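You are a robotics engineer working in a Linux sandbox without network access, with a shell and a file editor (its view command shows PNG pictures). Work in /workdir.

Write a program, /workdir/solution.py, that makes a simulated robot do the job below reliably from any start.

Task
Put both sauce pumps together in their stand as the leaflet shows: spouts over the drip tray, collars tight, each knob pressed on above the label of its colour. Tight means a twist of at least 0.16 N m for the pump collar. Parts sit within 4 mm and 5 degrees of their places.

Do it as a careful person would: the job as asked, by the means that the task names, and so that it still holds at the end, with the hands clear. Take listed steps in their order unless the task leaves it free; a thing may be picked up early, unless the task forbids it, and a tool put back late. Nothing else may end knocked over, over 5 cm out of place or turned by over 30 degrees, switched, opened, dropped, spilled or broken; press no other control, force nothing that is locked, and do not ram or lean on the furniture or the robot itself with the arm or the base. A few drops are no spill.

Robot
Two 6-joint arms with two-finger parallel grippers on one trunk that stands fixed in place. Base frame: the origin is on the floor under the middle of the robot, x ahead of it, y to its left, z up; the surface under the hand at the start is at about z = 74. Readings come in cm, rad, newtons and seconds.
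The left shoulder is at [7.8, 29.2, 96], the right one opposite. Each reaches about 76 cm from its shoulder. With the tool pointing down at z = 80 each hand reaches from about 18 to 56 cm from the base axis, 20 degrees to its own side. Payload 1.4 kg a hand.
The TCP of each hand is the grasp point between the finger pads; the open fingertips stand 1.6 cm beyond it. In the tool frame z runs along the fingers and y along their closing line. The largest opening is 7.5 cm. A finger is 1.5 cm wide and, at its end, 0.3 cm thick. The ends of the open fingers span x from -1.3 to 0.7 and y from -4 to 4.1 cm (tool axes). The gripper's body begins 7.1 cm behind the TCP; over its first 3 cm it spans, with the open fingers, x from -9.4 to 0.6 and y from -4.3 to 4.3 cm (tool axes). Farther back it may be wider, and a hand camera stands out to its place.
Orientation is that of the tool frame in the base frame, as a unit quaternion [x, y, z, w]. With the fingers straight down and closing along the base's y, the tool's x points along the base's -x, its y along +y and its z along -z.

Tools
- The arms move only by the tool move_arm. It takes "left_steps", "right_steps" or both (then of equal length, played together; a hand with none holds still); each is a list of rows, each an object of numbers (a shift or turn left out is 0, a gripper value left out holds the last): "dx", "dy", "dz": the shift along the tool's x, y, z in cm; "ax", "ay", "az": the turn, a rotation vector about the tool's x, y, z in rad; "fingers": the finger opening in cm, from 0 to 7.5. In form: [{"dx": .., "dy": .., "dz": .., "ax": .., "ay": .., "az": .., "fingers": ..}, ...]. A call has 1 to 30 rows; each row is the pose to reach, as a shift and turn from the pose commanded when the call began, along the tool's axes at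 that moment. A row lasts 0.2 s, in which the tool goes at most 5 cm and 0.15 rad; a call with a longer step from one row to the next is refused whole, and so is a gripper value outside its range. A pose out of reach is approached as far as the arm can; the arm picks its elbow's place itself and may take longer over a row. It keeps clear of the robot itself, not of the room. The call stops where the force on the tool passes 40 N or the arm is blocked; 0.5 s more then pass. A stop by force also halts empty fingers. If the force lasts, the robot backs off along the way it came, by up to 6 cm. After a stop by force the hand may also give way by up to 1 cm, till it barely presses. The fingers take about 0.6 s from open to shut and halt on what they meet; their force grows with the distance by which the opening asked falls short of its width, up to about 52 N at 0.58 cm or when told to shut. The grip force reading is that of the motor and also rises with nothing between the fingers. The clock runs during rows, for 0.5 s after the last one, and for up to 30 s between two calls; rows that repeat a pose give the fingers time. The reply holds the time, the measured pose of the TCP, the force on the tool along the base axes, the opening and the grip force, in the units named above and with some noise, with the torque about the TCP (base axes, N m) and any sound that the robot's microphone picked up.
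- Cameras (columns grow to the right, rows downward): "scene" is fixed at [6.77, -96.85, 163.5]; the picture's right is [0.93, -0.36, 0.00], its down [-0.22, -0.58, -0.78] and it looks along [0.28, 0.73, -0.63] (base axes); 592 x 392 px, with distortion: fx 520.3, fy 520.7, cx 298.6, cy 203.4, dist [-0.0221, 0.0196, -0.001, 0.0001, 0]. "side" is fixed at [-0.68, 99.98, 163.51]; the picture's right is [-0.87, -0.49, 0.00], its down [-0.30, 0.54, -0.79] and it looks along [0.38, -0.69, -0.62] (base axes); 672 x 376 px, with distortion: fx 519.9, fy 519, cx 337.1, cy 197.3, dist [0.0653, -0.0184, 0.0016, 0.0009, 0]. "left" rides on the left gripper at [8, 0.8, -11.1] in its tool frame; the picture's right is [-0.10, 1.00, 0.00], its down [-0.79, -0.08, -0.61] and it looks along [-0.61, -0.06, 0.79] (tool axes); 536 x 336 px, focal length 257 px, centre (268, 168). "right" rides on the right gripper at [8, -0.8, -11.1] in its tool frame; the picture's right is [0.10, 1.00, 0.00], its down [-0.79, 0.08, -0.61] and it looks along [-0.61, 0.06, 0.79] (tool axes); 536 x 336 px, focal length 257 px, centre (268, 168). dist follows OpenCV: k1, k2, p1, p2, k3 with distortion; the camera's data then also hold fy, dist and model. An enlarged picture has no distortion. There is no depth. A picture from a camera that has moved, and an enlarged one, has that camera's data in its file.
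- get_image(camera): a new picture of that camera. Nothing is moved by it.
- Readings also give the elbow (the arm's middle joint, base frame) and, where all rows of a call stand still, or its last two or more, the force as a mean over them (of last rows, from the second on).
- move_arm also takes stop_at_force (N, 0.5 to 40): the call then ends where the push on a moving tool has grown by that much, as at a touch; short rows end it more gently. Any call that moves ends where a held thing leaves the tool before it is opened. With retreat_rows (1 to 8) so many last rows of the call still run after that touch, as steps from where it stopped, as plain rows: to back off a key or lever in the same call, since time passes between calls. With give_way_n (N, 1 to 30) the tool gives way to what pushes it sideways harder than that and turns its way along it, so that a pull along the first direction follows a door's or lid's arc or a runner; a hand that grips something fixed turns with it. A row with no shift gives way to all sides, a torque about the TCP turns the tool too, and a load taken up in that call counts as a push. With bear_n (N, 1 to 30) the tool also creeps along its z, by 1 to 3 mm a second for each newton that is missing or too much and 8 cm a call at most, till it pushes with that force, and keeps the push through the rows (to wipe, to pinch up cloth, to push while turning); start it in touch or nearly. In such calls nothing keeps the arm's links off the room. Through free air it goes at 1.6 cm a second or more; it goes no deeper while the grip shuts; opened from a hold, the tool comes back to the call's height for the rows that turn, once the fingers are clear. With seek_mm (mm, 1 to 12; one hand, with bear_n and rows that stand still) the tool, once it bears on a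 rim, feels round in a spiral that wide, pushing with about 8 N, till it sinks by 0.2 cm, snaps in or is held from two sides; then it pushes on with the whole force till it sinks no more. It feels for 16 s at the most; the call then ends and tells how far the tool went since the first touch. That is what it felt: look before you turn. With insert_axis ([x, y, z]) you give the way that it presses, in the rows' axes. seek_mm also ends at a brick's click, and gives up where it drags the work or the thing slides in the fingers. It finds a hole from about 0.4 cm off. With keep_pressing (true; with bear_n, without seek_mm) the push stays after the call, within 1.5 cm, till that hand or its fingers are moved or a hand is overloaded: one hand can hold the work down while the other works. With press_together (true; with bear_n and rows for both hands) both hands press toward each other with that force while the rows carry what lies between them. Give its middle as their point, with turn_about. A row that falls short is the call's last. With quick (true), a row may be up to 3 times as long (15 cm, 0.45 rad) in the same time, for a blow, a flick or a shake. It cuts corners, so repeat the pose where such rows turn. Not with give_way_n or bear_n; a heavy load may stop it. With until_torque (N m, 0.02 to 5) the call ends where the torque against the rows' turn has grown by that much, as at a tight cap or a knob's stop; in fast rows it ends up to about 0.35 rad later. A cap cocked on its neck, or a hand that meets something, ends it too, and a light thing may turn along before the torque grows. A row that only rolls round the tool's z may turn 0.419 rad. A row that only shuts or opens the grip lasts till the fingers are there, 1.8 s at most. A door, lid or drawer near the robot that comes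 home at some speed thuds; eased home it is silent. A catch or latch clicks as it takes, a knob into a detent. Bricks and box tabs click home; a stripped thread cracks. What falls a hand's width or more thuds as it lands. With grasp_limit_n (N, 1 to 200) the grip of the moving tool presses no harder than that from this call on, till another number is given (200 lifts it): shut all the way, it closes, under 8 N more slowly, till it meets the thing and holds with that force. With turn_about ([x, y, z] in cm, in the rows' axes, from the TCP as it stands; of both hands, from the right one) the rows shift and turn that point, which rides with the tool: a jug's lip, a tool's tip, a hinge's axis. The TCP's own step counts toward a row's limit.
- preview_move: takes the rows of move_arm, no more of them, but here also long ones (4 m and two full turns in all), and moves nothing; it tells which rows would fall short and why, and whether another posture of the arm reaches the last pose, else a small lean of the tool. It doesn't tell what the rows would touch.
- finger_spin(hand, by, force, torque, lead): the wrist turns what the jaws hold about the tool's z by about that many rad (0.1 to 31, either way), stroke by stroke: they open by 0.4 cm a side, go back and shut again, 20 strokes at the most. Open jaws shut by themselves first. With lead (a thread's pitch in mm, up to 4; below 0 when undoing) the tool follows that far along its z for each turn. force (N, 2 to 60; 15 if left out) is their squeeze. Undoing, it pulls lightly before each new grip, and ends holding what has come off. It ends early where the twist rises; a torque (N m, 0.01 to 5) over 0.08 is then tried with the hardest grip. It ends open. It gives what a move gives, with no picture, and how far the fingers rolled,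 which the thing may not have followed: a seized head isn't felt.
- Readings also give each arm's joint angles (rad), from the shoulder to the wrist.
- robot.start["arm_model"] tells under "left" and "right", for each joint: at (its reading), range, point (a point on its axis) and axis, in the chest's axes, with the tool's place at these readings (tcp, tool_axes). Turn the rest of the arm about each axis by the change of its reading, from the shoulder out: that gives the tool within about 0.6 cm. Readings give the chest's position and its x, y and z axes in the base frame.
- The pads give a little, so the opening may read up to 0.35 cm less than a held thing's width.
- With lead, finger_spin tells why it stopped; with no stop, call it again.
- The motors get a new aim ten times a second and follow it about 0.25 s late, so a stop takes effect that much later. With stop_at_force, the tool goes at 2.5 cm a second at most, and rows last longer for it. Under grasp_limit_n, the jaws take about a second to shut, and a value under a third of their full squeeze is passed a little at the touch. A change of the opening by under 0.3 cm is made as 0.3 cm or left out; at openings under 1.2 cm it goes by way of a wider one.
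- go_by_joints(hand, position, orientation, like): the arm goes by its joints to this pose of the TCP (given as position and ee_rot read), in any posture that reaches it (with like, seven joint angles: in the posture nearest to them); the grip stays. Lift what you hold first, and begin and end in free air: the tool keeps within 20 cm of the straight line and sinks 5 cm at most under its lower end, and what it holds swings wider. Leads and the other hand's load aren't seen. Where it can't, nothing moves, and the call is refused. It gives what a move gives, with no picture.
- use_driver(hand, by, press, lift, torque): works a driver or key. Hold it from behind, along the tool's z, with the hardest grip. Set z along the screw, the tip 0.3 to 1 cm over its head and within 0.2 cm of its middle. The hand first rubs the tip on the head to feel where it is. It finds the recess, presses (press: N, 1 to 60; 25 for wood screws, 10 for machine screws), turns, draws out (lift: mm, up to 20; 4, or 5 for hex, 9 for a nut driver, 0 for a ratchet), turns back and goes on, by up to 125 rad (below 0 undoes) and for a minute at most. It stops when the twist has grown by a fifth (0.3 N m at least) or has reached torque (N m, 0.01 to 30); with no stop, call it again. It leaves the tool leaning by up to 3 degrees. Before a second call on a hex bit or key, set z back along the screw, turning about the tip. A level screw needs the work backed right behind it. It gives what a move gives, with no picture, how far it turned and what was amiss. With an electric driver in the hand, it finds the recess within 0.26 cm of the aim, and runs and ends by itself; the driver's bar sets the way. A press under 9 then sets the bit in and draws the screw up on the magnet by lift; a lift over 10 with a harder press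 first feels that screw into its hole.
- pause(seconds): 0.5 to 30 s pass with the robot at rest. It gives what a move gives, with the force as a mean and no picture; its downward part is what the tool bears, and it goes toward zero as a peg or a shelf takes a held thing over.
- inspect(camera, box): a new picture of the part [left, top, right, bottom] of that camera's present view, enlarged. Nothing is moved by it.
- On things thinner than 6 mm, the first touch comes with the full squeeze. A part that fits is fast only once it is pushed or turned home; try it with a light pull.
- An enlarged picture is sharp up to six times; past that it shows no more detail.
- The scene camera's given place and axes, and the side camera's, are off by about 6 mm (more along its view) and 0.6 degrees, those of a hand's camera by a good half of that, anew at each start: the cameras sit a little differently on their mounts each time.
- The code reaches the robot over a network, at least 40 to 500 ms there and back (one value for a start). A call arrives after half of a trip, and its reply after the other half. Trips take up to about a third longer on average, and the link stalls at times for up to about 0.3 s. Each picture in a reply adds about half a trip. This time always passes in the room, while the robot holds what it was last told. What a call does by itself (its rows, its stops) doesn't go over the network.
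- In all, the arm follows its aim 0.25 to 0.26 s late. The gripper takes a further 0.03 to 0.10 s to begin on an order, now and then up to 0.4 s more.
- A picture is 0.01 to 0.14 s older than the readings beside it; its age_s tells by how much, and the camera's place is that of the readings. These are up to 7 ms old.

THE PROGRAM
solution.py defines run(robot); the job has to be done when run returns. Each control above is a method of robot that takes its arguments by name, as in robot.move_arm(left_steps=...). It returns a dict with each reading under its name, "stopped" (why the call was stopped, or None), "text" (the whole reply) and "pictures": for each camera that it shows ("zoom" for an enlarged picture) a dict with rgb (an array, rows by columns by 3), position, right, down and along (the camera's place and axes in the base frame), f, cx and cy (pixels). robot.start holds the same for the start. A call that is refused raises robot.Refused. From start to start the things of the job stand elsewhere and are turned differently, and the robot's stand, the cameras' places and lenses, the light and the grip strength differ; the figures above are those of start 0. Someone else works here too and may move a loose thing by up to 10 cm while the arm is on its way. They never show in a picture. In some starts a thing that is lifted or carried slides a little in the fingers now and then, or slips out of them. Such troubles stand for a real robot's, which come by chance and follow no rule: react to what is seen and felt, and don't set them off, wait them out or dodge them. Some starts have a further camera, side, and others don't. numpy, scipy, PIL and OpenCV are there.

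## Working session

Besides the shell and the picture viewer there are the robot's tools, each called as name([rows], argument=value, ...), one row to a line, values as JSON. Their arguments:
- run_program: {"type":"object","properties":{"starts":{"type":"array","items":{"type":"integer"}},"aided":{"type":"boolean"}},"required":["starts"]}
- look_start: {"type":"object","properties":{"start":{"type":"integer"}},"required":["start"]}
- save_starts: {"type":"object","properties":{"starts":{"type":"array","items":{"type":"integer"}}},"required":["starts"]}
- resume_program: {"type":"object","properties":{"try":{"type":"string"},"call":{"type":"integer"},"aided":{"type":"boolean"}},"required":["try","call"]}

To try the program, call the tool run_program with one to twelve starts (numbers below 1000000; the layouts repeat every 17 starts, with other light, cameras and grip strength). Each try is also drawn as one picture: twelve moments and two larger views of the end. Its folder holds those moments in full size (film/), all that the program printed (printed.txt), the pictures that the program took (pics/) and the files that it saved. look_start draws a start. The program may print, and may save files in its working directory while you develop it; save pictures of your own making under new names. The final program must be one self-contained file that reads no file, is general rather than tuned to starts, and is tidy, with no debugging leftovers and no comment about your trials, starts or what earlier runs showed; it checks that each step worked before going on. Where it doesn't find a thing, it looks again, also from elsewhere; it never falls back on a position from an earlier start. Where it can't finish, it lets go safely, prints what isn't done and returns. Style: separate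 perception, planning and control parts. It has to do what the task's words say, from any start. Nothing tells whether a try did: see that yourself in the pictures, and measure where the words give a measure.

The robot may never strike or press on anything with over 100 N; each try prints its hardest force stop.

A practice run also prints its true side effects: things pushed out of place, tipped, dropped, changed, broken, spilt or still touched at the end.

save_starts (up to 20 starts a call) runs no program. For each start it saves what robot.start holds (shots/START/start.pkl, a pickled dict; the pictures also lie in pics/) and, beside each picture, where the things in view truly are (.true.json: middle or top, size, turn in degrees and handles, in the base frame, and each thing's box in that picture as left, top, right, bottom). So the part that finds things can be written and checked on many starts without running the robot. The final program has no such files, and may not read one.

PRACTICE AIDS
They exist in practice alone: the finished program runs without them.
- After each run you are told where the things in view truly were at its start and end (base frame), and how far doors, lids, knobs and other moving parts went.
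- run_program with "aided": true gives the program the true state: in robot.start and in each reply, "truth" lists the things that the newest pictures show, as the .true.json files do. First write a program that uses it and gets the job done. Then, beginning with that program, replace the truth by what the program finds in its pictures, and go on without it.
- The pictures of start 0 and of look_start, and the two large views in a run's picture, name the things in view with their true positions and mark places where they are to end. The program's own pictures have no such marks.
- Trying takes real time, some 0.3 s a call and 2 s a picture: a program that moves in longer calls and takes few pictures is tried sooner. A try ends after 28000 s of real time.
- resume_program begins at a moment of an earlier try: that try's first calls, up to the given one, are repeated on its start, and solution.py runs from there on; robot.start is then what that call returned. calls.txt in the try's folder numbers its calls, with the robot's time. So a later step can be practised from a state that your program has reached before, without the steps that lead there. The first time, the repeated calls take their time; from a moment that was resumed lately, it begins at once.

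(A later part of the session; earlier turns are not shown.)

run_program(starts=[218,219,222,224,225,226,227,228], aided=false)

```text
start 218: the program ran to its end; ended at 2242 s after 1002 calls; force stops 0; side effects: none; picture: runs/064_start218/film.png
truly, at the start (base frame, cm): sauce jar middle [60.9, 10.0, 78.0], turned -9.0 degrees; pump lid middle [64.7, 22.9, 76.8], turned -91.0 degrees; pump barrel middle [52.9, 24.7, 79.0], turned -43.0 degrees; pump plunger middle [45.5, 21.2, 81.1], turned -90.0 degrees; sauce jar middle [60.7, -25.7, 78.0], turned -87.0 degrees; pump lid middle [66.7, -42.7, 76.8], turned 3.0 degrees; pump barrel middle [51.2, 10.2, 79.0], turned 37.0 degrees; pump plunger middle [45.5, 10.2, 81.1], turned -90.0 degrees; drip tray middle [37.2, -5.6, 74.9], turned 71.0 degrees; pump collar middle [40.2, -20.4, 75.4], turned 24.0 degrees; red pump knob middle [47.8, -19.1, 75.5], turned 29.0 degrees; pump collar middle [46.0, -31.5, 75.4], turned -143.0 degrees; yellow pump knob middle [56.0, -41.7, 75.5], turned -106.0 degrees; pizza box right lid wing middle [40.9, 59.7, 74.1], turned to 0.0 degrees (shut 90.0, open 0.0); pizza box lid flap middle [51.5, 48.9, 74.1], turned to 0.0 degrees (shut 90.0, open 0.0); herb dip pot middle [54.5, 37.5, 75.1], turned -80.0 degrees
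truly, at the end (base frame, cm): sauce jar middle [61.4, -3.2, 78.4], turned -92.0 degrees; pump lid middle [59.5, -3.3, 84.5], turned -90.0 degrees; pump barrel middle [62.6, -3.3, 80.6], turned -7.0 degrees; pump plunger middle [62.6, -3.3, 82.9], turned -122.0 degrees; sauce jar middle [61.5, -13.8, 78.4], turned -92.0 degrees; pump lid middle [59.7, -13.8, 84.5], turned -90.0 degrees; pump barrel middle [62.7, -13.8, 80.6], turned -32.0 degrees; pump plunger middle [62.7, -13.8, 82.9], turned -120.0 degrees; drip tray middle [52.6, -8.5, 75.3], turned 90.0 degrees; pump collar middle [62.6, -3.3, 84.8], turned -7.0 degrees; red pump knob middle [62.6, -3.3, 89.9], turned 48.0 degrees; pump collar middle [62.8, -13.8, 84.8], turned -123.0 degrees; yellow pump knob middle [62.7, -13.8, 89.9], turned -77.0 degrees; herb dip pot middle [54.5, 37.5, 75.1], turned -80.0 degrees; pizza box lid flap middle [51.5, 48.9, 74.1], turned to 0.0 degrees (shut 90.0, open 0.0); pizza box right lid wing middle [40.9, 59.7, 74.1], turned to 0.0 degrees (shut 90.0, open 0.0)
truly, parts that move: pizza box right lid wing turns from 90 (shut) to 0 (open) degrees: 0 at the start, 0 to 0 on the way, 0 at the end; pizza box lid flap turns from 90 (shut) to 0 (open) degrees: 0 at the start, 0 to 0 on the way, 0 at the end
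Both pumps are put together.

start 219: the program ran to its end; ended at 1925 s after 1006 calls; force stops 0; side effects: none; picture: runs/064_start219/film.png
truly, at the start (base frame, cm): sauce jar middle [37.1, 22.9, 78.0], turned 90.0 degrees; pump lid middle [67.4, 34.5, 76.8], turned -168.0 degrees; pump barrel middle [57.6, 29.8, 79.0], turned -15.0 degrees; pump plunger middle [45.5, 36.2, 81.1], turned -90.0 degrees; sauce jar middle [65.5, -10.5, 78.0], turned -64.0 degrees; pump lid middle [68.3, -27.9, 76.8], turned 44.0 degrees; pump barrel middle [54.9, 22.7, 79.0], turned -7.0 degrees; pump plunger middle [45.5, 25.2, 81.1], turned -90.0 degrees; drip tray middle [40.3, -1.5, 74.9], turned -121.0 degrees; pump collar middle [47.3, -17.5, 75.4], turned 50.0 degrees; red pump knob middle [37.8, -25.1, 75.5], turned -157.0 degrees; pump collar middle [50.0, -28.9, 75.4], turned 101.0 degrees; yellow pump knob middle [38.2, -34.1, 75.5], turned 18.0 degrees; herb dip pot middle [54.5, 52.5, 75.1], turned -80.0 degrees; pizza box right lid wing middle [40.9, 74.7, 74.1], turned to 0.0 degrees (shut 90.0, open 0.0); pizza box lid flap middle [51.5, 63.9, 74.1], turned to 0.0 degrees (shut 90.0, open 0.0)
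truly, at the end (base frame, cm): sauce jar middle [61.5, 11.8, 78.4], turned 88.0 degrees; pump lid middle [59.6, 11.9, 84.5], turned -90.0 degrees; pump barrel middle [62.6, 11.9, 80.6], turned -30.0 degrees; pump plunger middle [62.6, 11.9, 82.9], turned -120.0 degrees; sauce jar middle [61.4, 1.2, 78.4], turned -92.0 degrees; pump lid middle [59.5, 1.1, 84.5], turned -90.0 degrees; pump barrel middle [62.6, 1.1, 80.6], turned -48.0 degrees; pump plunger middle [62.5, 1.1, 82.9], turned -99.0 degrees; drip tray middle [52.5, 6.4, 75.3], turned -90.0 degrees; pump collar middle [62.7, 11.8, 84.8], turned 82.0 degrees; red pump knob middle [62.6, 11.9, 89.9], turned -117.0 degrees; pump collar middle [62.6, 1.1, 84.8], turned 122.0 degrees; yellow pump knob middle [62.5, 1.1, 89.9], turned 9.0 degrees; herb dip pot middle [54.5, 52.5, 75.1], turned -80.0 degrees
truly, parts that move: pizza box right lid wing turns from 90 (shut) to 0 (open) degrees: 0 at the start, 0 to 0 on the way, 0 at the end; pizza box lid flap turns from 90 (shut) to 0 (open) degrees: 0 at the start, 0 to 0 on the way, 0 at the end
Both pumps are put together.

start 222: the program ran to its end; ended at 1945 s after 921 calls; force stops 0; side effects: none; picture: runs/064_start222/film.png
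truly, at the start (base frame, cm): sauce jar middle [56.3, 25.2, 78.0], turned -85.0 degrees; pump lid middle [62.9, 39.1, 76.8], turned -109.0 degrees; pump barrel middle [47.3, 39.7, 79.0], turned 33.0 degrees; pump plunger middle [40.5, 36.2, 81.1], turned -90.0 degrees; sauce jar middle [60.5, -11.0, 78.0], turned 83.0 degrees; pump lid middle [56.7, -29.0, 76.8], turned 41.0 degrees; pump barrel middle [46.7, 2.1, 79.4], turned -30.0 degrees; pump plunger middle [40.5, 25.2, 81.1], turned -90.0 degrees; drip tray middle [37.7, 2.4, 74.9], turned -89.0 degrees; pump collar middle [30.5, 13.0, 75.4], turned 169.0 degrees; red pump knob middle [48.8, -16.0, 75.5], turned 156.0 degrees; pump collar middle [35.7, -21.5, 75.4], turned -90.0 degrees; yellow pump knob middle [42.3, -11.4, 75.5], turned -21.0 degrees; herb dip pot middle [49.5, 52.5, 75.1], turned -80.0 degrees
truly, at the end (base frame, cm): sauce jar middle [56.5, 11.8, 78.4], turned -92.0 degrees; pump lid middle [54.7, 11.9, 84.5], turned -90.0 degrees; pump barrel middle [57.8, 11.9, 80.6], turned -2.0 degrees; pump plunger middle [57.9, 11.9, 82.9], turned -124.0 degrees; sauce jar middle [56.4, 1.2, 78.4], turned 88.0 degrees; pump lid middle [54.7, 1.2, 84.5], turned -90.0 degrees; pump barrel middle [57.7, 1.2, 80.6], turned -50.0 degrees; pump plunger middle [57.7, 1.2, 82.9], turned -109.0 degrees; drip tray middle [47.7, 6.5, 75.3], turned -90.0 degrees; pump collar middle [57.8, 11.9, 84.8], turned -131.0 degrees; red pump knob middle [57.9, 11.9, 89.9], turned -174.0 degrees; pump collar middle [57.7, 1.2, 84.8], turned -139.0 degrees; yellow pump knob middle [57.7, 1.2, 89.9], turned 0.0 degrees; herb dip pot middle [49.5, 52.5, 75.1], turned -80.0 degrees; pizza box lid flap middle [46.5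, 63.9, 74.1], turned to 0.0 degrees (shut 90.0, open 0.0); chilli dip pot middle [60.5, 52.5, 75.1], turned -105.0 degrees
truly, parts that move: pizza box lid flap turns from 90 (shut) to 0 (open) degrees: 0 at the start, 0 to 0 on the way, 0 at the end
Both pumps are put together.

start 224: the program ran to its end; ended at 1532 s after 874 calls; force stops 0; side effects: none; picture: runs/064_start224/film.png
truly, at the start (base frame, cm): sauce jar middle [52.1, 19.7, 78.0], turned 19.0 degrees; pump lid middle [63.0, 34.9, 76.8], turned -79.0 degrees; pump barrel middle [26.5, 27.2, 79.0], turned 37.0 degrees; pump plunger middle [35.5, 31.2, 81.1], turned -90.0 degrees; sauce jar middle [57.4, -17.5, 78.0], turned -67.0 degrees; pump lid middle [51.8, -32.5, 76.8], turned -110.0 degrees; pump barrel middle [53.2, -0.9, 79.4], turned 124.0 degrees; pump plunger middle [35.5, 20.2, 81.1], turned -90.0 degrees; drip tray middle [35.6, -13.3, 74.9], turned 103.0 degrees; pump collar middle [44.9, -19.6, 75.4], turned -168.0 degrees; red pump knob middle [38.8, -28.4, 75.5], turned 175.0 degrees; pump collar middle [25.1, -16.3, 75.4], turned 123.0 degrees; yellow pump knob middle [29.0, -34.7, 75.5], turned -84.0 degrees; herb dip pot middle [44.5, 47.5, 75.1], turned -80.0 degrees
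truly, at the end (base frame, cm): sauce jar middle [51.4, 6.8, 78.4], turned -91.0 degrees; pump lid middle [49.6, 6.8, 84.5], turned -90.0 degrees; pump barrel middle [52.6, 6.9, 80.6], turned -30.0 degrees; pump plunger middle [52.6, 6.9, 82.9], turned -120.0 degrees; sauce jar middle [51.5, -3.8, 78.4], turned -92.0 degrees; pump lid middle [49.7, -3.8, 84.5], turned -90.0 degrees; pump barrel middle [52.7, -3.8, 80.6], turned 128.0 degrees; pump plunger middle [52.7, -3.9, 82.9], turned -122.0 degrees; drip tray middle [42.6, 1.6, 75.3], turned 90.0 degrees; pump collar middle [52.7, -3.8, 84.8], turned -160.0 degrees; red pump knob middle [52.6, 6.9, 89.9], turned -104.0 degrees; pump collar middle [52.6, 6.8, 84.8], turned 164.0 degrees; yellow pump knob middle [52.7, -3.9, 89.9], turned -115.0 degrees; herb dip pot middle [44.5, 47.5, 75.1], turned -80.0 degrees; pizza box lid flap middle [41.5, 58.9, 74.1], turned to 0.0 degrees (shut 90.0, open 0.0); chilli dip pot middle [55.5, 47.5, 75.1], turned -105.0 degrees
truly, parts that move: pizza box lid flap turns from 90 (shut) to 0 (open) degrees: 0 at the start, 0 to 0 on the way, 0 at the end
Both pumps are put together.

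start 225: the program ran to its end; ended at 1954 s after 1091 calls; force stops 0; side effects: none; picture: runs/064_start225/film.png
truly, at the start (base frame, cm): sauce jar middle [65.5, 18.2, 78.0], turned -6.0 degrees; pump lid middle [63.8, 33.2, 76.8], turned -81.0 degrees; pump barrel middle [44.8, 51.2, 79.0], turned -70.0 degrees; pump plunger middle [45.5, 31.2, 81.1], turned -90.0 degrees; sauce jar middle [61.1, -15.4, 78.0], turned 97.0 degrees; pump lid middle [75.8, -24.8, 76.8], turned -17.0 degrees; pump barrel middle [37.4, 21.6, 79.0], turned -131.0 degrees; pump plunger middle [45.5, 20.2, 81.1], turned -90.0 degrees; drip tray middle [43.0, 0.5, 74.9], turned 96.0 degrees; pump collar middle [36.9, -18.2, 75.4], turned 72.0 degrees; red pump knob middle [55.7, -25.5, 75.5], turned -54.0 degrees; pump collar middle [47.8, -25.3, 75.4], turned -8.0 degrees; yellow pump knob middle [36.1, -25.5, 75.5], turned 85.0 degrees
truly, at the end (base frame, cm): sauce jar middle [61.3, 6.9, 78.4], turned -90.0 degrees; pump lid middle [59.7, 6.8, 84.5], turned -90.0 degrees; pump barrel middle [62.8, 6.9, 80.6], turned -125.0 degrees; pump plunger middle [62.8, 6.8, 82.9], turned -111.0 degrees; sauce jar middle [61.5, -3.8, 78.4], turned 88.0 degrees; pump lid middle [59.7, -3.8, 84.5], turned -90.0 degrees; pump barrel middle [62.8, -3.8, 80.6], turned -171.0 degrees; pump plunger middle [62.7, -3.8, 82.9], turned -108.0 degrees; drip tray middle [52.5, 1.6, 75.3], turned 90.0 degrees; pump collar middle [62.8, 6.9, 84.8], turned 113.0 degrees; red pump knob middle [62.8, 6.8, 89.9], turned 6.0 degrees; pump collar middle [62.7, -3.8, 84.8], turned -9.0 degrees; yellow pump knob middle [62.7, -3.8, 89.9], turned 45.0 degrees; herb dip pot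 middle [54.5, 47.5, 75.1], turned -80.0 degrees; pizza box lid flap middle [51.5, 58.9, 74.1], turned to 0.0 degrees (shut 90.0, open 0.0)
truly, parts that move: pizza box lid flap turns from 90 (shut) to 0 (open) degrees: 0 at the start, 0 to 0 on the way, 0 at the end; pizza box right lid wing turns from 90 (shut) to 0 (open) degrees: 0 at the start, 0 to 0 on the way, 0 at the end
Both pumps are put together.

start 226: the program ran to its end; ended at 1610 s after 852 calls; force stops 0; side effects: none; picture: runs/064_start226/film.png
truly, at the start (base frame, cm): sauce jar middle [62.3, 16.5, 78.0], turned 85.0 degrees; pump lid middle [54.0, 33.1, 76.8], turned -32.0 degrees; pump barrel middle [32.1, 27.3, 79.0], turned 165.0 degrees; pump plunger middle [40.5, 31.2, 81.1], turned -90.0 degrees; sauce jar middle [54.1, -19.2, 78.0], turned -94.0 degrees; pump lid middle [62.1, -32.3, 76.8], turned -91.0 degrees; pump barrel middle [34.0, 33.0, 79.0], turned 175.0 degrees; pump plunger middle [40.5, 20.2, 81.1], turned -90.0 degrees; drip tray middle [40.7, -11.5, 74.9], turned -75.0 degrees; pump collar middle [44.5, -30.6, 75.4], turned 33.0 degrees; red pump knob middle [31.9, -31.1, 75.5], turned -86.0 degrees; pump collar middle [31.3, -16.5, 75.4], turned -6.0 degrees; yellow pump knob middle [33.1, 7.6, 75.5], turned 88.0 degrees; herb dip pot middle [49.5, 47.5, 75.1], turned -80.0 degrees; chilli dip pot middle [60.5, 47.5, 75.1], turned -105.0 degrees
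truly, at the end (base frame, cm): sauce jar middle [56.4, 6.8, 78.4], turned 88.0 degrees; pump lid middle [54.5, 6.8, 84.5], turned -90.0 degrees; pump barrel middle [57.7, -3.7, 80.6], turned 100.0 degrees; pump plunger middle [57.6, 6.8, 82.9], turned -121.0 degrees; sauce jar middle [56.5, -3.8, 78.4], turned -92.0 degrees; pump lid middle [54.6, -3.8, 84.5], turned -90.0 degrees; pump barrel middle [57.7, 6.8, 80.6], turned -170.0 degrees; pump plunger middle [57.8, -3.7, 82.9], turned -121.0 degrees; drip tray middle [47.5, 1.6, 75.3], turned -90.0 degrees; pump collar middle [57.7, -3.8, 84.8], turned 32.0 degrees; red pump knob middle [57.6, 6.8, 89.9], turned -106.0 degrees; pump collar middle [57.6, 6.8, 84.8], turned 54.0 degrees; yellow pump knob middle [57.7, -3.7, 89.9], turned 58.0 degrees; herb dip pot middle [49.5, 47.5, 75.1], turned -80.0 degrees; pizza box lid flap middle [46.5, 58.9, 74.1], turned to 0.0 degrees (shut 90.0, open 0.0); chilli dip pot middle [60.5, 47.5, 75.1], turned -105.0 degrees
truly, parts that move: pizza box lid flap turns from 90 (shut) to 0 (open) degrees: 0 at the start, 0 to 0 on the way, 0 at the end
Both pumps are put together.

start 227: the program ran to its end; ended at 2201 s after 1069 calls; force stops 0; side effects: none; picture: runs/064_start227/film.png
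truly, at the start (base frame, cm): sauce jar middle [63.0, 6.9, 78.0], turned -59.0 degrees; pump lid middle [59.4, 22.0, 76.8], turned 89.0 degrees; pump barrel middle [46.9, -7.7, 79.0], turned 0.0 degrees; pump plunger middle [45.5, 16.2, 81.1], turned -90.0 degrees; sauce jar middle [62.1, -32.7, 78.0], turned -12.0 degrees; pump lid middle [79.6, -46.9, 76.8], turned 44.0 degrees; pump barrel middle [45.5, 31.2, 79.0], turned -56.0 degrees; pump plunger middle [45.5, 5.2, 81.1], turned -90.0 degrees; drip tray middle [38.8, -12.1, 74.9], turned -102.0 degrees; pump collar middle [49.0, -44.7, 75.4], turned -27.0 degrees; red pump knob middle [47.4, -34.3, 75.5], turned 99.0 degrees; pump collar middle [37.2, -36.2, 75.4], turned 68.0 degrees; yellow pump knob middle [48.1, -26.8, 75.5], turned 162.0 degrees; herb dip pot middle [54.5, 32.5, 75.1], turned -80.0 degrees
truly, at the end (base frame, cm): sauce jar middle [61.4, -8.2, 78.4], turned -91.0 degrees; pump lid middle [59.5, -8.2, 84.5], turned -90.0 degrees; pump barrel middle [62.5, -18.8, 80.6], turned 11.0 degrees; pump plunger middle [62.4, -8.3, 82.9], turned -122.0 degrees; sauce jar middle [61.4, -18.8, 78.4], turned 88.0 degrees; pump lid middle [59.5, -18.8, 84.5], turned -90.0 degrees; pump barrel middle [62.5, -8.3, 80.6], turned -113.0 degrees; pump plunger middle [62.5, -18.8, 82.9], turned -117.0 degrees; drip tray middle [52.5, -13.6, 75.3], turned -90.0 degrees; pump collar middle [62.6, -18.8, 84.8], turned 5.0 degrees; red pump knob middle [62.4, -8.3, 89.9], turned 127.0 degrees; pump collar middle [62.5, -8.2, 84.8], turned 148.0 degrees; yellow pump knob middle [62.5, -18.8, 89.9], turned 143.0 degrees; pizza box right lid wing middle [40.9, 54.7, 74.1], turned to 0.0 degrees (shut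 90.0, open 0.0); pizza box lid flap middle [51.5, 43.9, 74.1], turned to 0.0 degrees (shut 90.0, open 0.0); herb dip pot middle [54.5, 32.5, 75.1], turned -80.0 degrees
truly, parts that move: pizza box right lid wing turns from 90 (shut) to 0 (open) degrees: 0 at the start, 0 to 0 on the way, 0 at the end; pizza box lid flap turns from 90 (shut) to 0 (open) degrees: 0 at the start, 0 to 0 on the way, 0 at the end
Setback: stopped in row 3 (right hand): the held thing left the tool; the commanded pose is now the measured one.
Both pumps are put together.

start 228: the program ran to its end; ended at 1814 s after 1000 calls; force stops 0; side effects: none; picture: runs/064_start228/film.png
truly, at the start (base frame, cm): sauce jar middle [61.5, 20.7, 78.0], turned 69.0 degrees; pump lid middle [70.9, 36.5, 76.8], turned 87.0 degrees; pump barrel middle [52.1, 37.3, 79.0], turned -26.0 degrees; pump plunger middle [45.5, 31.2, 81.1], turned -90.0 degrees; sauce jar middle [59.6, -17.1, 78.0], turned 164.0 degrees; pump lid middle [59.8, -32.4, 76.8], turned -105.0 degrees; pump barrel middle [52.7, 30.7, 79.0], turned 172.0 degrees; pump plunger middle [45.5, 20.2, 81.1], turned -90.0 degrees; drip tray middle [39.7, 3.5, 74.9], turned -82.0 degrees; pump collar middle [49.0, -19.9, 75.4], turned -129.0 degrees; red pump knob middle [38.6, -36.3, 75.5], turned -161.0 degrees; pump collar middle [37.9, -17.8, 75.4], turned 7.0 degrees; yellow pump knob middle [45.4, -28.6, 75.5], turned -73.0 degrees; pizza box right lid wing middle [40.9, 69.7, 74.1], turned to 0.0 degrees (shut 90.0, open 0.0); herb dip pot middle [54.5, 47.5, 75.1], turned -80.0 degrees; pizza box lid flap middle [51.5, 58.9, 74.1], turned to 0.0 degrees (shut 90.0, open 0.0)
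truly, at the end (base frame, cm): sauce jar middle [61.5, 6.8, 78.4], turned 88.0 degrees; pump lid middle [59.6, 6.8, 84.5], turned -90.0 degrees; pump barrel middle [62.7, 6.8, 80.6], turned -22.0 degrees; pump plunger middle [62.6, 6.8, 82.9], turned -111.0 degrees; sauce jar middle [61.5, -3.8, 78.4], turned 88.0 degrees; pump lid middle [59.6, -3.8, 84.5], turned -90.0 degrees; pump barrel middle [62.8, -3.8, 80.6], turned -123.0 degrees; pump plunger middle [62.7, -3.8, 82.9], turned -118.0 degrees; drip tray middle [52.6, 1.6, 75.3], turned -90.0 degrees; pump collar middle [62.7, -3.8, 84.8], turned -118.0 degrees; red pump knob middle [62.6, 6.8, 89.9], turned -93.0 degrees; pump collar middle [62.7, 6.8, 84.8], turned 46.0 degrees; yellow pump knob middle [62.7, -3.8, 89.9], turned -52.0 degrees; herb dip pot middle [54.5, 47.5, 75.1], turned -80.0 degrees; pizza box lid flap middle [51.5, 58.9, 74.1], turned to 0.0 degrees (shut 90.0, open 0.0); pizza box right lid wing middle [40.9, 69.7, 74.1], turned to 0.0 degrees (shut 90.0, open 0.0)
truly, parts that move: pizza box right lid wing turns from 90 (shut) to 0 (open) degrees: 0 at the start, 0 to 0 on the way, 0 at the end; pizza box lid flap turns from 90 (shut) to 0 (open) degrees: 0 at the start, 0 to 0 on the way, 0 at the end
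Both pumps are put together.
```

View /workdir/runs/064_start227/film.png

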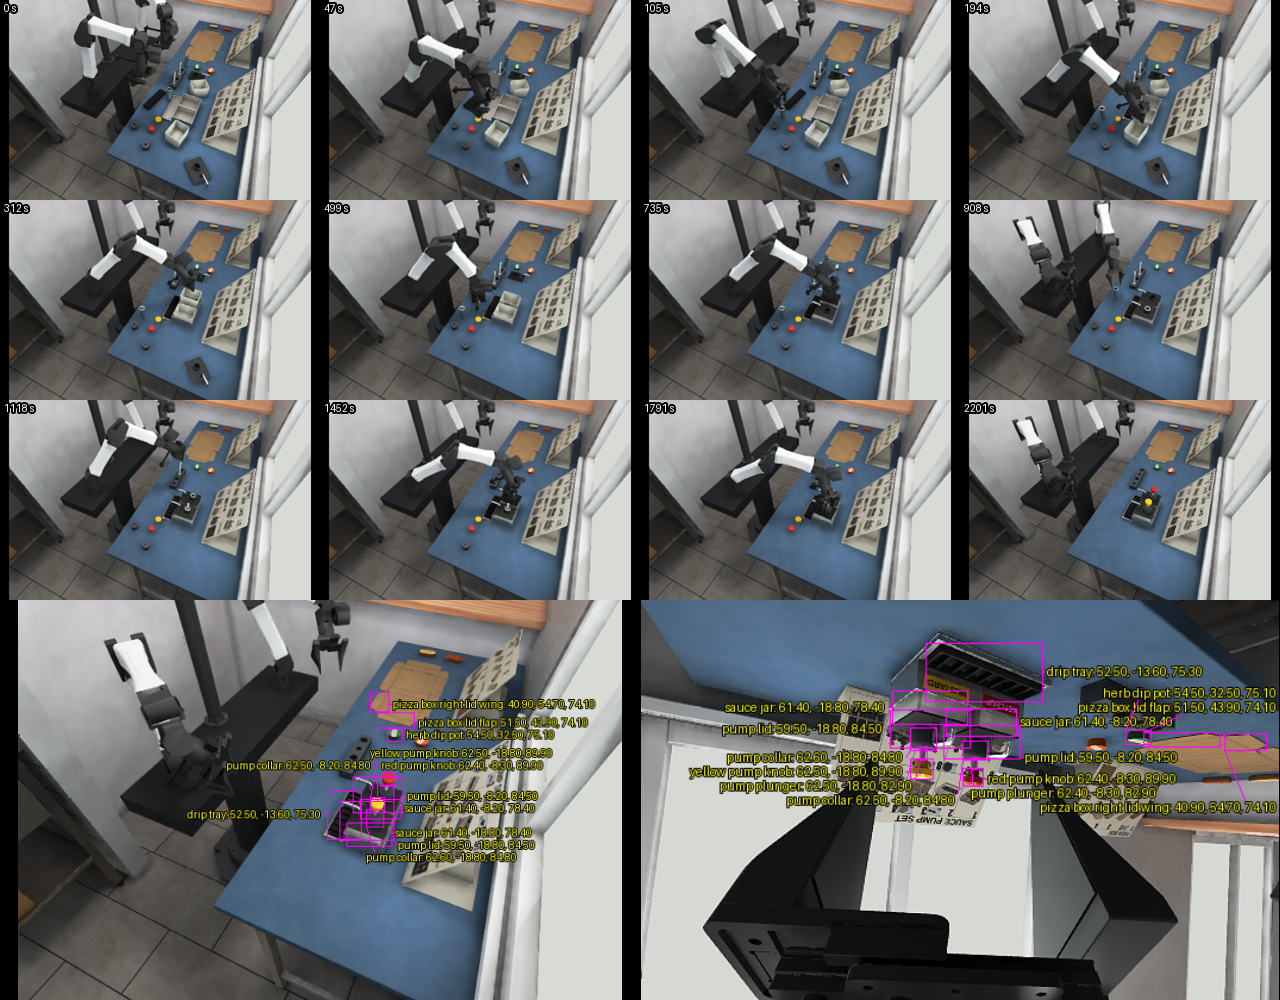

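```bash
cd /workdir; cmp solution.py dev/cand_063.py && cmp solution.py runs/064_start227/solution.py && echo "solution.py is the tested file"; sed -n 1,32p solution.py; grep -n "^# ---" solution.py; echo; grep -n -i "build:drop\|open(\|pickle\|truth\|/workdir\|\.log(\|debug\|time\.sleep\|trial\|earlier run\|imwrite\|imread" solution.py | cut -c1-150; grep -n "#" solution.py | grep -v "# ---" | cut -c1-150 | head
```

```text
solution.py is the tested file
"""Puts two sauce pumps together in their stand.

Perception fits models of the parts to the edges in all cameras' pictures, and keeps one joint estimate of the things,
the cameras and the arms' own errors. Planning picks grasps, stops on the table and paths over a height map.
Control drives the soft joints to true poses and forces. The skills and the job put these together and check each step.
"""

import contextlib
import functools
import itertools
import math

import cv2
import numpy as np
from scipy.spatial.transform import Rotation


# ---------------------------------------------------------------- geometry (cm, rad)

UP = np.array([0.0, 0.0, 1.0])
NEXT, LAST = np.array([1, 2, 0]), np.array([2, 0, 1])


def unit(v):
    v = np.asarray(v, float)
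    return v / np.maximum(np.linalg.norm(v, axis=-1, keepdims=True), 1e-12)


def cross(a, b):
    """As numpy's, but quicker on few vectors."""
    a, b = np.asarray(a), np.asarray(b)
    return a.take(NEXT, -1) * b.take(LAST, -1) - a.take(LAST, -1) * b.take(NEXT, -1)
18:# ---------------------------------------------------------------- geometry (cm, rad)
182:# ---------------------------------------------------------------- shapes of the things
387:# ---------------------------------------------------------------- the pump set and the hand, as models
519:# ---------------------------------------------------------------- perception: pictures and edges
666:# ---------------------------------------------------------------- perception: the joint estimate
899:# ---------------------------------------------------------------- perception: the world
1160:# ---------------------------------------------------------------- perception: finding things
1497:# ---------------------------------------------------------------- planning: room for the hand
1580:# ---------------------------------------------------------------- planning: grasps
1726:# ---------------------------------------------------------------- planning: where things go, and by which route
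1988:# ---------------------------------------------------------------- planning: paths
2078:# ---------------------------------------------------------------- control
2255:# ---------------------------------------------------------------- skills: looking round
2425:# ---------------------------------------------------------------- skills: carrying and fitting
2621:# ---------------------------------------------------------------- skills: screwing
2760:# ---------------------------------------------------------------- the job

1167:    logs = np.log(rgb + 8)
```

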